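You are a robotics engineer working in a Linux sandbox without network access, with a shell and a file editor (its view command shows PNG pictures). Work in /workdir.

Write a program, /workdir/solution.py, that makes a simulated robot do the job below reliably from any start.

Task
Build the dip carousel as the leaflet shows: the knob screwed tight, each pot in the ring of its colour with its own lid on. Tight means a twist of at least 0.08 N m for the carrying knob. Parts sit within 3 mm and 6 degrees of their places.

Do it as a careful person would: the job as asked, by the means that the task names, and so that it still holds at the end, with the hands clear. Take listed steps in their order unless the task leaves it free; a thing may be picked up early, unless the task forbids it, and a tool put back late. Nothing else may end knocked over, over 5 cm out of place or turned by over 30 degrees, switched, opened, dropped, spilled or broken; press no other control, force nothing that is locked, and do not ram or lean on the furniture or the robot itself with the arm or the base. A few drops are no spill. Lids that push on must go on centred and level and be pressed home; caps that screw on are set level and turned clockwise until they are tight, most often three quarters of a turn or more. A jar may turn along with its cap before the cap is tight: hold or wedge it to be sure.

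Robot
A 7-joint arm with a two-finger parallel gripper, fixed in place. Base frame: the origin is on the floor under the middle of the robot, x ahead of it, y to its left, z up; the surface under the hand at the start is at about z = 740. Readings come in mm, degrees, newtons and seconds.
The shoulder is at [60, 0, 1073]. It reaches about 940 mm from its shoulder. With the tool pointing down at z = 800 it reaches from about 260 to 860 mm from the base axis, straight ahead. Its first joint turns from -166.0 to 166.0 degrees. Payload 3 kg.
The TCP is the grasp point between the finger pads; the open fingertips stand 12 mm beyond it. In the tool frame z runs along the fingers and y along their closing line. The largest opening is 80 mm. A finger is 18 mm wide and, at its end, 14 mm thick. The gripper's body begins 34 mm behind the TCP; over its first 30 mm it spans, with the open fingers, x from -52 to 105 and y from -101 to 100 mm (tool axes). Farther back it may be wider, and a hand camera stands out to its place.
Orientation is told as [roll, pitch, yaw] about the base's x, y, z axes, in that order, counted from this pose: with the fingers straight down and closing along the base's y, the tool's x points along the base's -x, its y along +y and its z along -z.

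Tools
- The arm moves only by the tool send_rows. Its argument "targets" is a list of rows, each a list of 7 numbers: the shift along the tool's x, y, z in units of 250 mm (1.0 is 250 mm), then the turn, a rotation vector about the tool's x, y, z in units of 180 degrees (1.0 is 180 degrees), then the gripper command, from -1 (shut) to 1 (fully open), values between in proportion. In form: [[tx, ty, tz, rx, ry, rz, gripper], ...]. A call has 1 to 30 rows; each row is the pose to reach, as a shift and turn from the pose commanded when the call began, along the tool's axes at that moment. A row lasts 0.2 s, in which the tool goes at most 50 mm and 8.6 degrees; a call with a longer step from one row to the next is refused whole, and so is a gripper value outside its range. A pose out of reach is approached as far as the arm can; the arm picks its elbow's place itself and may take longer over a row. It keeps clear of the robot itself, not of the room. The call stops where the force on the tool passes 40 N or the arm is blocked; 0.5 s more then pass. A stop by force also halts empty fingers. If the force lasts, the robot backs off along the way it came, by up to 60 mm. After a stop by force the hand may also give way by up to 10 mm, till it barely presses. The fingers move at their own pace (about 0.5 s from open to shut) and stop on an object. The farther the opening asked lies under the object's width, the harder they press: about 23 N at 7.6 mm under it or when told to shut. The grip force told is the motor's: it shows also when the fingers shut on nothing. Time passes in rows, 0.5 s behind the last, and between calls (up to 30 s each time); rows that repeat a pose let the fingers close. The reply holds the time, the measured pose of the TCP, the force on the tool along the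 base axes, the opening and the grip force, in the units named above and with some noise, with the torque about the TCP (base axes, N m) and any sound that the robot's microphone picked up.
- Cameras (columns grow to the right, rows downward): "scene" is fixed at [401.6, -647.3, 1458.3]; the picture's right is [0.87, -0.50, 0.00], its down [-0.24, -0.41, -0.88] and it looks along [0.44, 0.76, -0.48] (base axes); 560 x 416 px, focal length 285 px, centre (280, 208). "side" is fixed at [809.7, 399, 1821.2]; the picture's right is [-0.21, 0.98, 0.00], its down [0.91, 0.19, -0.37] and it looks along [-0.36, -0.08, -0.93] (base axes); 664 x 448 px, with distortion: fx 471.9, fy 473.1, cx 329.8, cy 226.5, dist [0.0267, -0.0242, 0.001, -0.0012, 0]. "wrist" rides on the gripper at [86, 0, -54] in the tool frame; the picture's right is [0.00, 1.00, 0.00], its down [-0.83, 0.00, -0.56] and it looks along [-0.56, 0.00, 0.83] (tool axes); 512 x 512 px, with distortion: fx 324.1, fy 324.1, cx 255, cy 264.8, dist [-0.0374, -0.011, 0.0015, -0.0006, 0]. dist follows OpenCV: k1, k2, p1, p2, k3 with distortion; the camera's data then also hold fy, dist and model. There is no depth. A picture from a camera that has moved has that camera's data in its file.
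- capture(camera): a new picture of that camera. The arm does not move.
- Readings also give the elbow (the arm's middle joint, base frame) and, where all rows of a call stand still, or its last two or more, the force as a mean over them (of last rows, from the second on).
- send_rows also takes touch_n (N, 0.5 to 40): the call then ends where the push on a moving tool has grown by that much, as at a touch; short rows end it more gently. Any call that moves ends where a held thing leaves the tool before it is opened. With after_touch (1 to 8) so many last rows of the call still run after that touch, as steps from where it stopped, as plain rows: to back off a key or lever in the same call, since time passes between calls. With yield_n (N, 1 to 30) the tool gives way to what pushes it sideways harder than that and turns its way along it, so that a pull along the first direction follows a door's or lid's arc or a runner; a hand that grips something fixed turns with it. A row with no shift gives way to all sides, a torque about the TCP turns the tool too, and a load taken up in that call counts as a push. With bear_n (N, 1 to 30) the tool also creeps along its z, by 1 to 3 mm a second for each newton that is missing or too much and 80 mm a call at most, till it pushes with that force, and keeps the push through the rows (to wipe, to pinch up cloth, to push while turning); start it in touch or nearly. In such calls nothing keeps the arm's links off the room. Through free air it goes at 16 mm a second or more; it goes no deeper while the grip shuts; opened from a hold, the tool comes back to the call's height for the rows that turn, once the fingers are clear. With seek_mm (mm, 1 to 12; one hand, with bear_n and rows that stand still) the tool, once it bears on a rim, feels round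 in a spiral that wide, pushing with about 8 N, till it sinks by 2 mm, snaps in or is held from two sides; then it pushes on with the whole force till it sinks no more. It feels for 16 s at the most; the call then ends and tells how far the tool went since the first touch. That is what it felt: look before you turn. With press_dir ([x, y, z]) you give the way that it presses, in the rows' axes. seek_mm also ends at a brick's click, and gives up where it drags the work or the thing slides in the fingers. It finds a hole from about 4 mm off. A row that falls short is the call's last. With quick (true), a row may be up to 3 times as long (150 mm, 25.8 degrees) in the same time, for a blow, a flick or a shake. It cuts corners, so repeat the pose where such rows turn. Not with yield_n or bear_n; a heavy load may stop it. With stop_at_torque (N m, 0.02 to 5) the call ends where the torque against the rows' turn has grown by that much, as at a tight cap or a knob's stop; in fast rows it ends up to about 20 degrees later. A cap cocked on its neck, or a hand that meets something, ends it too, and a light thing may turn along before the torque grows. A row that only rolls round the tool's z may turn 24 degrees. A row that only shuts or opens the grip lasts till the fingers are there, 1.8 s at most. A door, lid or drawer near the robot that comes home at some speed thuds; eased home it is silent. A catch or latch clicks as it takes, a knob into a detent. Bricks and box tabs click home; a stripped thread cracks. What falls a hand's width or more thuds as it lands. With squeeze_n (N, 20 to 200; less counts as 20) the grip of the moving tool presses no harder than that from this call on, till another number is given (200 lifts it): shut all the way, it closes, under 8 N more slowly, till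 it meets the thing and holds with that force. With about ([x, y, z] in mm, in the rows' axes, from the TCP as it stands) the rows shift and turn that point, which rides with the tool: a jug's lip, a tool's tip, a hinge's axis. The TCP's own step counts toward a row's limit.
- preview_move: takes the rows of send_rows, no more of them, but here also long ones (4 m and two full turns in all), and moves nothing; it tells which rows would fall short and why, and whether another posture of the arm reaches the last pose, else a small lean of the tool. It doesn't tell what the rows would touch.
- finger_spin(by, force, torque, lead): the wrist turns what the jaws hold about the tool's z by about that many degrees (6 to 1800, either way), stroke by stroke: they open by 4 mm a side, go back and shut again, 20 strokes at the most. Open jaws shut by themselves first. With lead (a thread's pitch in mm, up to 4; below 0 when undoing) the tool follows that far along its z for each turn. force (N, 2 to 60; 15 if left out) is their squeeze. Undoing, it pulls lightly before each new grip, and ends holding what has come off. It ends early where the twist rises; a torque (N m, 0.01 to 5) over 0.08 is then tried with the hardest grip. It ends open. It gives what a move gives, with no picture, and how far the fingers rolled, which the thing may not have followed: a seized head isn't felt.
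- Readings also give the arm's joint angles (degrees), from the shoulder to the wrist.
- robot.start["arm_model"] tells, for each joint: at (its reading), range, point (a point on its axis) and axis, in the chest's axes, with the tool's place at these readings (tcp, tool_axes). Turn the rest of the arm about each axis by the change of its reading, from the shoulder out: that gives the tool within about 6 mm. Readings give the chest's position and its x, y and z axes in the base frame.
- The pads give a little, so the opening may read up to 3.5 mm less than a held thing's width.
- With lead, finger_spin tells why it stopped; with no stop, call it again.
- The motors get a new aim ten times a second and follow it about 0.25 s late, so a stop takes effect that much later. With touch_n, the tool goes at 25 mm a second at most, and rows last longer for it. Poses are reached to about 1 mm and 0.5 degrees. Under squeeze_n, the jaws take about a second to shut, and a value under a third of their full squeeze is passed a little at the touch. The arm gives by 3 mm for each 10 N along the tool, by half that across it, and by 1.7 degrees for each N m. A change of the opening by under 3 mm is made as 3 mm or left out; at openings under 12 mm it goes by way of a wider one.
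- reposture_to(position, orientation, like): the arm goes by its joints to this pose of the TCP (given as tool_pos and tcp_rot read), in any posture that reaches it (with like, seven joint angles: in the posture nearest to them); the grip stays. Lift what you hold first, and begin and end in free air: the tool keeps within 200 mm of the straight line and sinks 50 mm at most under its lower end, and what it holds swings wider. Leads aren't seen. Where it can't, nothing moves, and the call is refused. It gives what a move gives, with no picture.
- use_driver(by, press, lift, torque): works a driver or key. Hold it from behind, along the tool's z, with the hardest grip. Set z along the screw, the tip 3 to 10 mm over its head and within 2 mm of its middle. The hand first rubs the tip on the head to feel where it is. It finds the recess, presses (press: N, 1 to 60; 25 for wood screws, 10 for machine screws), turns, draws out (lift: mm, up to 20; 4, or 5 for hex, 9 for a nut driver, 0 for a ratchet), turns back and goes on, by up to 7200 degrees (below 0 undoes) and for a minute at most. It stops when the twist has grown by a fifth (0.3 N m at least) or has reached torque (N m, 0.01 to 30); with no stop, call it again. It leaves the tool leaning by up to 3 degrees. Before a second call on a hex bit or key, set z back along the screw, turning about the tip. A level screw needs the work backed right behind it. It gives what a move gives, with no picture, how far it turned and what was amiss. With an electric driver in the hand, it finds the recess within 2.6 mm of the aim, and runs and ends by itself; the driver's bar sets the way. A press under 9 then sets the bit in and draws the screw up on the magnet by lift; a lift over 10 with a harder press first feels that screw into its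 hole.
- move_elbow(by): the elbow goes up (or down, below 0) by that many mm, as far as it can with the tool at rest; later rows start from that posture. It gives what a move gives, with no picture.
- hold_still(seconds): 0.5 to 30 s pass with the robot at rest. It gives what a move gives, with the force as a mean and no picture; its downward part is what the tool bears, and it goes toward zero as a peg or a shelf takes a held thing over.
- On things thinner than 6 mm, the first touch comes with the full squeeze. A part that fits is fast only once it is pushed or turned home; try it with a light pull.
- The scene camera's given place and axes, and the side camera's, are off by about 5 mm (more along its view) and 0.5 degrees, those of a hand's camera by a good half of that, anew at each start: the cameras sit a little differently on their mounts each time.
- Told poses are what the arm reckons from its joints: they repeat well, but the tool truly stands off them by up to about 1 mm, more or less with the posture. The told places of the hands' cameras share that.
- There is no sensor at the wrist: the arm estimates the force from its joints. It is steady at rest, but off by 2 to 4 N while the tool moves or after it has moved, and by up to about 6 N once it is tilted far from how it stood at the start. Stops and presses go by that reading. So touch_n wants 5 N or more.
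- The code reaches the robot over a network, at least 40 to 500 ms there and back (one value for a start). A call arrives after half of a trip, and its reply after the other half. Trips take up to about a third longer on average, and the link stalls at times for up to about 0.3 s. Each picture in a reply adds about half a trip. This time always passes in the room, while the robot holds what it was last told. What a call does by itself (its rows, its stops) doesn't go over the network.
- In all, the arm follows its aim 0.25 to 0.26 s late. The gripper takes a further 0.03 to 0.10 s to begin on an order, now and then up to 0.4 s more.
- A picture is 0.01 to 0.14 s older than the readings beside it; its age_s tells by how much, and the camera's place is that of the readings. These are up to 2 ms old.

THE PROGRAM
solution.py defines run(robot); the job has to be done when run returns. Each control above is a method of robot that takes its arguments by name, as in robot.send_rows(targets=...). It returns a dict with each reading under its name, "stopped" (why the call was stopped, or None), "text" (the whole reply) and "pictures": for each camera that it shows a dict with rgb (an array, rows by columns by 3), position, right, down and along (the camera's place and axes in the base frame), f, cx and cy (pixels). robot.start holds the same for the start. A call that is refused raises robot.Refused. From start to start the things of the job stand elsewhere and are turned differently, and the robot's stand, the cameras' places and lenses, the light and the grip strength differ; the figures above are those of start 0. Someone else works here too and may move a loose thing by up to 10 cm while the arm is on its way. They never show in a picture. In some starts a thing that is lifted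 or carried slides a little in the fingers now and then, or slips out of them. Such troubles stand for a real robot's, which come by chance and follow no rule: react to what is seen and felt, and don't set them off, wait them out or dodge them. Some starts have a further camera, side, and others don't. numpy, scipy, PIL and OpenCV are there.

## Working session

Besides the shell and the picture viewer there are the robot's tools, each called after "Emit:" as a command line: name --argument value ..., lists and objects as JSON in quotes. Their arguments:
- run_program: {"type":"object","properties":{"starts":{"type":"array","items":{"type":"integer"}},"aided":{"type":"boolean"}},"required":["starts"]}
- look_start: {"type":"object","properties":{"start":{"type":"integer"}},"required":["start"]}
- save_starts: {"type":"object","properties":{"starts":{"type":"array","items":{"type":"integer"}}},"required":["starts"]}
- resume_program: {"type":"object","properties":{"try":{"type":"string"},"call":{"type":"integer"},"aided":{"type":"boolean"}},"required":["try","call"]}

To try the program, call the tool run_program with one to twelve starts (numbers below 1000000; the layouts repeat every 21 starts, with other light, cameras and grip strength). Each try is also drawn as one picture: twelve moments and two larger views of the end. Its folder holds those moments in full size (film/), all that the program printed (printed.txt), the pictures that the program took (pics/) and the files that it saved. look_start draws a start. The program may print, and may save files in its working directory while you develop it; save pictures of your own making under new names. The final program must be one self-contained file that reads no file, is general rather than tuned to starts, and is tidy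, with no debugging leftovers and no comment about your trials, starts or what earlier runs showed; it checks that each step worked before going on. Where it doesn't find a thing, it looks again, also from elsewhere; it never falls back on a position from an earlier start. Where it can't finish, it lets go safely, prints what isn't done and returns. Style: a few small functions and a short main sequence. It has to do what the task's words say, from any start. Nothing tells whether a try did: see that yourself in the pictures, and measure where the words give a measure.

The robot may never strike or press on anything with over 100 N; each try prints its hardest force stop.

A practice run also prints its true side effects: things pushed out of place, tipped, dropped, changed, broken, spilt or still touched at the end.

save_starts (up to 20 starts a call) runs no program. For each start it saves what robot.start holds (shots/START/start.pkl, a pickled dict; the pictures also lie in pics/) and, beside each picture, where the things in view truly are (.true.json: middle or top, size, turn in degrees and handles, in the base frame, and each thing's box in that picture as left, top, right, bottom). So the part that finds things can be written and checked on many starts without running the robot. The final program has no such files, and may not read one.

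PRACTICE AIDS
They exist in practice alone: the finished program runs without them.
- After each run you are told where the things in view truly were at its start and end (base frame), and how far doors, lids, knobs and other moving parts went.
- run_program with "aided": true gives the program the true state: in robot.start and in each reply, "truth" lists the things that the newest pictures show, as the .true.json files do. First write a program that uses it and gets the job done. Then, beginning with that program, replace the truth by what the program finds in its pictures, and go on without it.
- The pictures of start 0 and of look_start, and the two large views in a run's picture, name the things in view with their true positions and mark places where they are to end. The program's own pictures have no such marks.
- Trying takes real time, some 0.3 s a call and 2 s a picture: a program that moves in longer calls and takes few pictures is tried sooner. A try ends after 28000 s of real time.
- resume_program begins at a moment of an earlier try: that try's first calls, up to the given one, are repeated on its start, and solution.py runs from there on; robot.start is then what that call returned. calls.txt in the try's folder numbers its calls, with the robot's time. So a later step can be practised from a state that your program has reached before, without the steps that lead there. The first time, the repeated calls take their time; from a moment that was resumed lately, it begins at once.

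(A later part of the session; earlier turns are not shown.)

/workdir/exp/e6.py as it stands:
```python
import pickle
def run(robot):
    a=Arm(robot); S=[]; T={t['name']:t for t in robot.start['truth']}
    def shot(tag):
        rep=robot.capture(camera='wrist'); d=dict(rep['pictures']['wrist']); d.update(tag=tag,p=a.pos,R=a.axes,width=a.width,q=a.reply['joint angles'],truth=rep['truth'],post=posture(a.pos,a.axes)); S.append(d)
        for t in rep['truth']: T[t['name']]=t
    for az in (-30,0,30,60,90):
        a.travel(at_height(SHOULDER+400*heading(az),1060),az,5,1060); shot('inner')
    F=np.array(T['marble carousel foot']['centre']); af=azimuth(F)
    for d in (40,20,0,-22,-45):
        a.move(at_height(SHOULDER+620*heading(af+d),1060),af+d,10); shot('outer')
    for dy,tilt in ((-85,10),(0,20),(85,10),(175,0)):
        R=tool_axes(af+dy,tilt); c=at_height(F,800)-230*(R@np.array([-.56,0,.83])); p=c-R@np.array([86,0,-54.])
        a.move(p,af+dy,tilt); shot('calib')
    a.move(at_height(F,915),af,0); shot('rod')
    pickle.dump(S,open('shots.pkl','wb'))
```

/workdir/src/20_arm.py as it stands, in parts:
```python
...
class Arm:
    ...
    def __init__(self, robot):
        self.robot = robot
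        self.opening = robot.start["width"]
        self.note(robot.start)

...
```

Emit:
run_program --starts '[42,44,46,48,50,53,58,61]' --aided true

```text
start 42: the program ran to its end; ended at 56 s after 31 calls; force stops 0; side effects: none; picture: runs/011_start42/film.png
truly, at the start (base frame, mm): bearing ring middle [461.0, 718.0, 747.0], turned 106.0 degrees; carousel turntable middle [638.0, 666.0, 753.0], turned 82.0 degrees; spacer tube middle [627.0, 436.0, 765.0], turned 101.0 degrees; garnish dish middle [438.0, 562.0, 747.0], turned 57.0 degrees; red dip pot middle [782.0, -21.0, 762.0], turned 76.0 degrees; red pot lid middle [480.0, 118.0, 755.0], turned 78.0 degrees; yellow dip pot middle [522.0, -61.0, 762.0], turned 58.0 degrees; yellow pot lid middle [647.0, 49.0, 755.0], turned 150.0 degrees; green dip pot middle [595.0, 154.0, 762.0], turned 167.0 degrees; green pot lid middle [391.0, 113.0, 755.0], turned 72.0 degrees; blue dip pot middle [413.0, -38.0, 762.0], turned 48.0 degrees; blue pot lid middle [512.0, 439.0, 755.0], turned -18.0 degrees; purple dip pot middle [595.0, -133.0, 762.0], turned 91.0 degrees; purple pot lid middle [604.0, -39.0, 755.0], turned -94.0 degrees; carrying knob middle [424.0, 337.0, 756.0], turned 152.0 degrees; wheel knob middle [535.0, -170.0, 751.0], turned -90.0 degrees
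truly, at the end (base frame, mm): bearing ring middle [461.0, 718.0, 747.0], turned 106.0 degrees; carousel turntable middle [638.0, 666.0, 753.0], turned 82.0 degrees; spacer tube middle [627.0, 436.0, 765.0], turned 101.0 degrees; garnish dish middle [438.0, 562.0, 747.0], turned 57.0 degrees; red dip pot middle [782.0, -21.0, 762.0], turned 76.0 degrees; red pot lid middle [480.0, 118.0, 755.0], turned 78.0 degrees; yellow dip pot middle [522.0, -61.0, 762.0], turned 58.0 degrees; yellow pot lid middle [647.0, 49.0, 755.0], turned 150.0 degrees; green dip pot middle [595.0, 154.0, 762.0], turned 167.0 degrees; green pot lid middle [391.0, 113.0, 755.0], turned 72.0 degrees; blue dip pot middle [413.0, -38.0, 762.0], turned 48.0 degrees; blue pot lid middle [512.0, 439.0, 755.0], turned -18.0 degrees; purple dip pot middle [595.0, -133.0, 762.0], turned 91.0 degrees; purple pot lid middle [604.0, -39.0, 755.0], turned -94.0 degrees; carrying knob middle [424.0, 337.0, 756.0], turned 152.0 degrees; marble carousel foot middle [600.0, 290.0, 806.0], turned -90.0 degrees

start 44: the program ran to its end; ended at 49 s after 32 calls; force stops 0; side effects: none; picture: runs/011_start44/film.png
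truly, at the start (base frame, mm): bearing ring middle [398.0, 140.0, 747.0], turned -50.0 degrees; carousel turntable middle [134.0, 642.0, 753.0], turned 34.0 degrees; spacer tube middle [156.0, 337.0, 765.0], turned -54.0 degrees; garnish dish middle [319.0, 532.0, 747.0], turned -79.0 degrees; red dip pot middle [708.0, 116.0, 762.0], turned 100.0 degrees; red pot lid middle [343.0, 223.0, 755.0], turned 15.0 degrees; yellow dip pot middle [742.0, 336.0, 762.0], turned -108.0 degrees; yellow pot lid middle [221.0, 271.0, 755.0], turned -81.0 degrees; green dip pot middle [531.0, 339.0, 762.0], turned -39.0 degrees; green pot lid middle [557.0, 117.0, 755.0], turned 111.0 degrees; blue dip pot middle [481.0, 283.0, 762.0], turned 137.0 degrees; blue pot lid middle [621.0, 197.0, 755.0], turned -26.0 degrees; purple dip pot middle [819.0, 269.0, 762.0], turned 116.0 degrees; purple pot lid middle [474.0, 35.0, 755.0], turned 165.0 degrees; carrying knob middle [345.0, 105.0, 756.0], turned 122.0 degrees; juice pan middle [700.0, -133.0, 755.0], turned -20.0 degrees
truly, at the end (base frame, mm): bearing ring middle [398.0, 140.0, 747.0], turned -50.0 degrees; carousel turntable middle [134.0, 642.0, 753.0], turned 34.0 degrees; spacer tube middle [156.0, 337.0, 765.0], turned -54.0 degrees; garnish dish middle [319.0, 532.0, 747.0], turned -79.0 degrees; red dip pot middle [708.0, 116.0, 762.0], turned 100.0 degrees; red pot lid middle [343.0, 223.0, 755.0], turned 15.0 degrees; yellow dip pot middle [742.0, 336.0, 762.0], turned -108.0 degrees; yellow pot lid middle [221.0, 271.0, 755.0], turned -81.0 degrees; green dip pot middle [531.0, 339.0, 762.0], turned -39.0 degrees; green pot lid middle [557.0, 117.0, 755.0], turned 111.0 degrees; blue dip pot middle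 [481.0, 283.0, 762.0], turned 137.0 degrees; blue pot lid middle [621.0, 197.0, 755.0], turned -26.0 degrees; purple dip pot middle [819.0, 269.0, 762.0], turned 116.0 degrees; purple pot lid middle [474.0, 35.0, 755.0], turned 165.0 degrees; carrying knob middle [345.0, 105.0, 756.0], turned 122.0 degrees; marble carousel foot middle [396.0, 382.0, 806.0], turned -45.0 degrees

start 46: the program ran to its end; ended at 49 s after 31 calls; force stops 0; side effects: none; picture: runs/011_start46/film.png
truly, at the start (base frame, mm): bearing ring middle [393.0, 528.0, 747.0], turned 173.0 degrees; carousel turntable middle [590.0, 625.0, 753.0], turned -50.0 degrees; spacer tube middle [376.0, 444.0, 765.0], turned -125.0 degrees; garnish dish middle [390.0, 667.0, 747.0], turned -87.0 degrees; red dip pot middle [426.0, 157.0, 762.0], turned 77.0 degrees; red pot lid middle [841.0, 54.0, 755.0], turned 57.0 degrees; yellow dip pot middle [608.0, 138.0, 762.0], turned -100.0 degrees; yellow pot lid middle [448.0, 410.0, 755.0], turned 92.0 degrees; green dip pot middle [707.0, 228.0, 762.0], turned -70.0 degrees; green pot lid middle [423.0, 292.0, 755.0], turned 78.0 degrees; blue dip pot middle [523.0, 243.0, 762.0], turned 44.0 degrees; blue pot lid middle [714.0, 135.0, 755.0], turned 111.0 degrees; purple dip pot middle [561.0, -9.0, 762.0], turned 63.0 degrees; purple pot lid middle [534.0, 116.0, 755.0], turned -91.0 degrees; carrying knob middle [385.0, 374.0, 756.0], turned 74.0 degrees; wheel knob middle [535.0, -70.0, 751.0], turned -90.0 degrees
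truly, at the end (base frame, mm): bearing ring middle [393.0, 528.0, 747.0], turned 173.0 degrees; carousel turntable middle [590.0, 625.0, 753.0], turned -50.0 degrees; spacer tube middle [376.0, 444.0, 765.0], turned -125.0 degrees; garnish dish middle [390.0, 667.0, 747.0], turned -87.0 degrees; red dip pot middle [426.0, 157.0, 762.0], turned 77.0 degrees; red pot lid middle [841.0, 54.0, 755.0], turned 57.0 degrees; yellow dip pot middle [608.0, 138.0, 762.0], turned -100.0 degrees; yellow pot lid middle [448.0, 410.0, 755.0], turned 92.0 degrees; green dip pot middle [707.0, 228.0, 762.0], turned -70.0 degrees; green pot lid middle [423.0, 292.0, 755.0], turned 78.0 degrees; blue dip pot middle [523.0, 243.0, 762.0], turned 44.0 degrees; blue pot lid middle [714.0, 135.0, 755.0], turned 111.0 degrees; purple dip pot middle [561.0, -9.0, 762.0], turned 63.0 degrees; purple pot lid middle [534.0, 116.0, 755.0], turned -91.0 degrees; carrying knob middle [385.0, 374.0, 756.0], turned 74.0 degrees; marble carousel foot middle [600.0, 390.0, 806.0], turned -90.0 degrees

start 48: the program ran to its end; ended at 58 s after 32 calls; force stops 0; side effects: none; picture: runs/011_start48/film.png
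truly, at the start (base frame, mm): bearing ring middle [327.0, 663.0, 747.0], turned 128.0 degrees; carousel turntable middle [219.0, 786.0, 753.0], turned -47.0 degrees; spacer tube middle [288.0, 448.0, 765.0], turned 55.0 degrees; garnish dish middle [158.0, 575.0, 747.0], turned -47.0 degrees; red dip pot middle [800.0, 435.0, 762.0], turned 107.0 degrees; red pot lid middle [736.0, 501.0, 755.0], turned -34.0 degrees; yellow dip pot middle [624.0, 485.0, 762.0], turned 102.0 degrees; yellow pot lid middle [389.0, 361.0, 755.0], turned -36.0 degrees; green dip pot middle [296.0, 597.0, 762.0], turned -48.0 degrees; green pot lid middle [485.0, 366.0, 755.0], turned 40.0 degrees; blue dip pot middle [694.0, 297.0, 762.0], turned 63.0 degrees; blue pot lid middle [503.0, 226.0, 755.0], turned -140.0 degrees; purple dip pot middle [570.0, 169.0, 762.0], turned 93.0 degrees; purple pot lid middle [667.0, 223.0, 755.0], turned -135.0 degrees; carrying knob middle [395.0, 722.0, 756.0], turned 159.0 degrees; wheel knob middle [746.0, 152.0, 751.0], turned -45.0 degrees
truly, at the end (base frame, mm): bearing ring middle [327.0, 663.0, 747.0], turned 128.0 degrees; carousel turntable middle [219.0, 786.0, 753.0], turned -47.0 degrees; spacer tube middle [288.0, 448.0, 765.0], turned 55.0 degrees; garnish dish middle [158.0, 575.0, 747.0], turned -47.0 degrees; red dip pot middle [800.0, 435.0, 762.0], turned 107.0 degrees; red pot lid middle [736.0, 501.0, 755.0], turned -34.0 degrees; yellow dip pot middle [624.0, 485.0, 762.0], turned 102.0 degrees; yellow pot lid middle [389.0, 361.0, 755.0], turned -36.0 degrees; green dip pot middle [296.0, 597.0, 762.0], turned -48.0 degrees; green pot lid middle [485.0, 366.0, 755.0], turned 40.0 degrees; blue dip pot middle [694.0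, 297.0, 762.0], turned 63.0 degrees; blue pot lid middle [503.0, 226.0, 755.0], turned -140.0 degrees; purple dip pot middle [570.0, 169.0, 762.0], turned 93.0 degrees; purple pot lid middle [667.0, 223.0, 755.0], turned -135.0 degrees; carrying knob middle [395.0, 722.0, 756.0], turned 159.0 degrees; marble carousel foot middle [467.0, 523.0, 806.0], turned -45.0 degrees

start 50: the program ran to its end; ended at 56 s after 32 calls; force stops 0; side effects: none; picture: runs/011_start50/film.png
truly, at the start (base frame, mm): bearing ring middle [458.0, 487.0, 747.0], turned -66.0 degrees; carousel turntable middle [666.0, 608.0, 753.0], turned -49.0 degrees; spacer tube middle [511.0, 227.0, 765.0], turned 179.0 degrees; garnish dish middle [438.0, 710.0, 747.0], turned -21.0 degrees; red dip pot middle [781.0, 100.0, 762.0], turned -18.0 degrees; red pot lid middle [489.0, 110.0, 755.0], turned -118.0 degrees; yellow dip pot middle [745.0, 208.0, 762.0], turned 124.0 degrees; yellow pot lid middle [471.0, 346.0, 755.0], turned -63.0 degrees; green dip pot middle [944.0, 40.0, 762.0], turned -13.0 degrees; green pot lid middle [394.0, 194.0, 755.0], turned -132.0 degrees; blue dip pot middle [670.0, -10.0, 762.0], turned 21.0 degrees; blue pot lid middle [476.0, -15.0, 755.0], turned -135.0 degrees; purple dip pot middle [585.0, 27.0, 762.0], turned -6.0 degrees; purple pot lid middle [696.0, 97.0, 755.0], turned 74.0 degrees; carrying knob middle [479.0, 418.0, 756.0], turned 167.0 degrees; marble carousel foot middle [650.0, 340.0, 806.0], turned -90.0 degrees
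truly, at the end (base frame, mm): bearing ring middle [458.0, 487.0, 747.0], turned -66.0 degrees; carousel turntable middle [666.0, 608.0, 753.0], turned -49.0 degrees; spacer tube middle [511.0, 227.0, 765.0], turned 179.0 degrees; garnish dish middle [438.0, 710.0, 747.0], turned -21.0 degrees; red dip pot middle [781.0, 100.0, 762.0], turned -18.0 degrees; red pot lid middle [489.0, 110.0, 755.0], turned -118.0 degrees; yellow dip pot middle [745.0, 208.0, 762.0], turned 124.0 degrees; yellow pot lid middle [471.0, 346.0, 755.0], turned -63.0 degrees; green dip pot middle [944.0, 40.0, 762.0], turned -13.0 degrees; green pot lid middle [394.0, 194.0, 755.0], turned -132.0 degrees; blue dip pot middle [670.0, -10.0, 762.0], turned 21.0 degrees; blue pot lid middle [476.0, -15.0, 755.0], turned -135.0 degrees; purple dip pot middle [585.0, 27.0, 762.0], turned -6.0 degrees; purple pot lid middle [696.0, 97.0, 755.0], turned 74.0 degrees; carrying knob middle [479.0, 418.0, 756.0], turned 167.0 degrees; marble carousel foot middle [650.0, 340.0, 806.0], turned -90.0 degrees

start 53: the program ran to its end; ended at 54 s after 32 calls; force stops 0; side effects: none; picture: runs/011_start53/film.png
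truly, at the start (base frame, mm): bearing ring middle [467.0, 420.0, 747.0], turned -175.0 degrees; carousel turntable middle [654.0, 538.0, 753.0], turned -51.0 degrees; spacer tube middle [433.0, 527.0, 765.0], turned 150.0 degrees; garnish dish middle [461.0, 626.0, 747.0], turned -94.0 degrees; red dip pot middle [811.0, -75.0, 762.0], turned 46.0 degrees; red pot lid middle [710.0, -43.0, 755.0], turned -164.0 degrees; yellow dip pot middle [765.0, 58.0, 762.0], turned 171.0 degrees; yellow pot lid middle [484.0, 299.0, 755.0], turned -72.0 degrees; green dip pot middle [732.0, 134.0, 762.0], turned 172.0 degrees; green pot lid middle [445.0, 200.0, 755.0], turned -66.0 degrees; blue dip pot middle [575.0, 132.0, 762.0], turned -115.0 degrees; blue pot lid middle [460.0, 18.0, 755.0], turned -50.0 degrees; purple dip pot middle [649.0, 128.0, 762.0], turned 87.0 degrees; purple pot lid middle [587.0, 19.0, 755.0], turned -26.0 degrees; carrying knob middle [460.0, 365.0, 759.0], turned -90.0 degrees; wheel knob middle [585.0, -170.0, 751.0], turned -90.0 degrees
truly, at the end (base frame, mm): bearing ring middle [467.0, 420.0, 747.0], turned -175.0 degrees; carousel turntable middle [654.0, 538.0, 753.0], turned -51.0 degrees; spacer tube middle [433.0, 527.0, 765.0], turned 150.0 degrees; garnish dish middle [461.0, 626.0, 747.0], turned -94.0 degrees; red dip pot middle [811.0, -75.0, 762.0], turned 46.0 degrees; red pot lid middle [710.0, -43.0, 755.0], turned -164.0 degrees; yellow dip pot middle [765.0, 58.0, 762.0], turned 171.0 degrees; yellow pot lid middle [484.0, 299.0, 755.0], turned -72.0 degrees; green dip pot middle [732.0, 134.0, 762.0], turned 172.0 degrees; green pot lid middle [445.0, 200.0, 755.0], turned -66.0 degrees; blue dip pot middle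 [575.0, 132.0, 762.0], turned -115.0 degrees; blue pot lid middle [460.0, 18.0, 755.0], turned -50.0 degrees; purple dip pot middle [649.0, 128.0, 762.0], turned 87.0 degrees; purple pot lid middle [587.0, 19.0, 755.0], turned -26.0 degrees; carrying knob middle [460.0, 365.0, 759.0], turned -90.0 degrees; marble carousel foot middle [650.0, 290.0, 806.0], turned -90.0 degrees

start 58: the program ran to its end; ended at 60 s after 32 calls; force stops 0; side effects: none; picture: runs/011_start58/film.png
truly, at the start (base frame, mm): bearing ring middle [541.0, 471.0, 747.0], turned 7.0 degrees; carousel turntable middle [702.0, 585.0, 753.0], turned -177.0 degrees; spacer tube middle [775.0, 443.0, 765.0], turned -122.0 degrees; garnish dish middle [514.0, 664.0, 747.0], turned 77.0 degrees; red dip pot middle [832.0, 41.0, 762.0], turned -86.0 degrees; red pot lid middle [594.0, 112.0, 755.0], turned 100.0 degrees; yellow dip pot middle [684.0, 119.0, 762.0], turned 130.0 degrees; yellow pot lid middle [563.0, 257.0, 755.0], turned 22.0 degrees; green dip pot middle [952.0, -6.0, 762.0], turned 20.0 degrees; green pot lid middle [499.0, 133.0, 755.0], turned 171.0 degrees; blue dip pot middle [748.0, -91.0, 762.0], turned 48.0 degrees; blue pot lid middle [484.0, 53.0, 755.0], turned 54.0 degrees; purple dip pot middle [590.0, -67.0, 762.0], turned -130.0 degrees; purple pot lid middle [707.0, -2.0, 755.0], turned -31.0 degrees; carrying knob middle [576.0, 354.0, 756.0], turned 179.0 degrees; marble carousel foot middle [700.0, 290.0, 806.0], turned -90.0 degrees
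truly, at the end (base frame, mm): bearing ring middle [541.0, 471.0, 747.0], turned 7.0 degrees; carousel turntable middle [702.0, 585.0, 753.0], turned -177.0 degrees; spacer tube middle [775.0, 443.0, 765.0], turned -122.0 degrees; garnish dish middle [514.0, 664.0, 747.0], turned 77.0 degrees; red dip pot middle [832.0, 41.0, 762.0], turned -86.0 degrees; red pot lid middle [594.0, 112.0, 755.0], turned 100.0 degrees; yellow dip pot middle [684.0, 119.0, 762.0], turned 130.0 degrees; yellow pot lid middle [563.0, 257.0, 755.0], turned 22.0 degrees; green dip pot middle [952.0, -6.0, 762.0], turned 20.0 degrees; green pot lid middle [499.0, 133.0, 755.0], turned 171.0 degrees; blue dip pot middle [748.0, -91.0, 762.0], turned 48.0 degrees; blue pot lid middle [484.0, 53.0, 755.0], turned 54.0 degrees; purple dip pot middle [590.0, -67.0, 762.0], turned -130.0 degrees; purple pot lid middle [707.0, -2.0, 755.0], turned -31.0 degrees; carrying knob middle [576.0, 354.0, 756.0], turned 179.0 degrees; marble carousel foot middle [700.0, 290.0, 806.0], turned -90.0 degrees

start 61: the program crashed; ended at 0 s after 1 calls; force stops 0; side effects: none; picture: runs/011_start61/film.png
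truly, at the start (base frame, mm): bearing ring middle [352.0, 372.0, 747.0], turned 78.0 degrees; carousel turntable middle [541.0, 438.0, 753.0], turned -54.0 degrees; spacer tube middle [357.0, 487.0, 765.0], turned -134.0 degrees; garnish dish middle [431.0, 669.0, 747.0], turned 123.0 degrees; red dip pot middle [560.0, -219.0, 762.0], turned -96.0 degrees; red pot lid middle [431.0, -141.0, 755.0], turned -8.0 degrees; yellow dip pot middle [516.0, -62.0, 762.0], turned 104.0 degrees; yellow pot lid middle [446.0, 41.0, 755.0], turned 102.0 degrees; green dip pot middle [317.0, 119.0, 762.0], turned 8.0 degrees; green pot lid middle [531.0, -139.0, 755.0], turned 3.0 degrees; blue dip pot middle [610.0, -72.0, 762.0], turned -14.0 degrees; blue pot lid middle [391.0, -49.0, 755.0], turned -113.0 degrees; purple dip pot middle [779.0, -74.0, 762.0], turned 9.0 degrees; purple pot lid middle [625.0, 49.0, 755.0], turned -61.0 degrees; carrying knob middle [327.0, 227.0, 756.0], turned -33.0 degrees; marble carousel foot middle [550.0, 190.0, 806.0], turned -90.0 degrees
truly, at the end (base frame, mm): bearing ring middle [352.0, 372.0, 747.0], turned 78.0 degrees; carousel turntable middle [541.0, 438.0, 753.0], turned -54.0 degrees; spacer tube middle [357.0, 487.0, 765.0], turned -134.0 degrees; garnish dish middle [431.0, 669.0, 747.0], turned 123.0 degrees; red dip pot middle [560.0, -219.0, 762.0], turned -96.0 degrees; red pot lid middle [431.0, -141.0, 755.0], turned -8.0 degrees; yellow dip pot middle [516.0, -62.0, 762.0], turned 104.0 degrees; yellow pot lid middle [446.0, 41.0, 755.0], turned 102.0 degrees; green dip pot middle [317.0, 119.0, 762.0], turned 8.0 degrees; green pot lid middle [531.0, -139.0, 755.0], turned 3.0 degrees; blue dip pot middle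 [610.0, -72.0, 762.0], turned -14.0 degrees; blue pot lid middle [391.0, -49.0, 755.0], turned -113.0 degrees; purple dip pot middle [779.0, -74.0, 762.0], turned 9.0 degrees; purple pot lid middle [625.0, 49.0, 755.0], turned -61.0 degrees; carrying knob middle [327.0, 227.0, 756.0], turned -33.0 degrees; marble carousel foot middle [550.0, 190.0, 806.0], turned -90.0 degrees
Traceback (most recent call last):
  File "solution.py", line 176, in run
    a.travel(at_height(SHOULDER+400*heading(az),1060),az,5,1060); shot('inner')
    ~~~~~~~~^^^^^^^^^^^^^^^^^^^^^^^^^^^^^^^^^^^^^^^^^^^^^^^^^^^^
  File "solution.py", line 164, in travel
    self.move(at_height(goal, max(goal[2], height)), yaw, tilt)
    ~~~~~~~~~^^^^^^^^^^^^^^^^^^^^^^^^^^^^^^^^^^^^^^^^^^^^^^^^^^
  File "solution.py", line 146, in move
    if not self.follow(poses + poses[-1:]):
           ~~~~~~~~~~~^^^^^^^^^^^^^^^^^^^^
  File "solution.py", line 116, in follow
    self.note(self.robot.send_rows(targets=np.array(rows).tolist(), **options), batch[-1])
              ~~~~~~~~~~~~~~~~~~~~^^^^^^^^^^^^^^^^^^^^^^^^^^^^^^^^^^^^^^^^^^^^
Refused: 1.005 is not a number from -1 to 1
```

```bash
cd /workdir; sed -i 's/self.opening = robot.start\["width"\]/self.opening = 80.0/' src/20_arm.py
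python3 -c "
import pickle,cv2,numpy as np
S=pickle.load(open('runs/011_start50/shots.pkl','rb'))
for s in S[4:]: print(s['tag'],s['q'],np.round(s['post'][1:],1))
im=[cv2.resize(s['rgb'][:,:,::-1],(300,300),interpolation=cv2.INTER_AREA) for s in S]
cv2.imwrite('v/a.png',np.vstack([np.hstack(im[i:i+5]) for i in range(0,15,5)]))
"
```

```text
inner [75.7, -22.9, 13.4, 142.5, 5.6, 64.8, -4.7] [386.2  64.6  -0. ]
outer [63.5, 19.3, 7.4, 92.6, -2.3, 78.2, 1.6] [6.051e+02 7.820e+01 1.000e-01]
outer [53.2, 19.2, -3.8, 92.5, 1.3, 78.3, -0.8] [605.1  78.2  -0. ]
outer [39.7, 19.7, -11.5, 92.3, 3.8, 78.4, -2.6] [ 6.06e+02  7.84e+01 -2.00e-01]
outer [27.2, 20.4, -22.6, 92.5, 7.5, 78.6, -4.7] [6.05e+02 7.82e+01 1.00e-01]
outer [11.0, 21.6, -30.7, 92.4, 10.4, 78.9, -6.8] [ 6.051e+02  7.830e+01 -1.000e-01]
calib [45.9, 32.7, -19.9, 93.1, 23.9, 59.3, 70.8] [600.1  56.9  77.9]
calib [35.5, 47.5, -9.0, 63.5, 6.2, 89.5, -3.0] [ 6.831e+02  8.940e+01 -1.000e-01]
calib [30.8, 30.8, -0.4, 94.1, -11.6, 56.5, -78.0] [599.1  56.6 -78.1]
calib [14.9, 40.7, 19.8, 81.1, -14.9, 60.7, -167.3] [ 639.8   59.6 -175. ]
rod [39.3, 33.3, -10.9, 95.1, 7.4, 52.5, -4.2] [5.962e+02 5.230e+01 2.000e-01]
```

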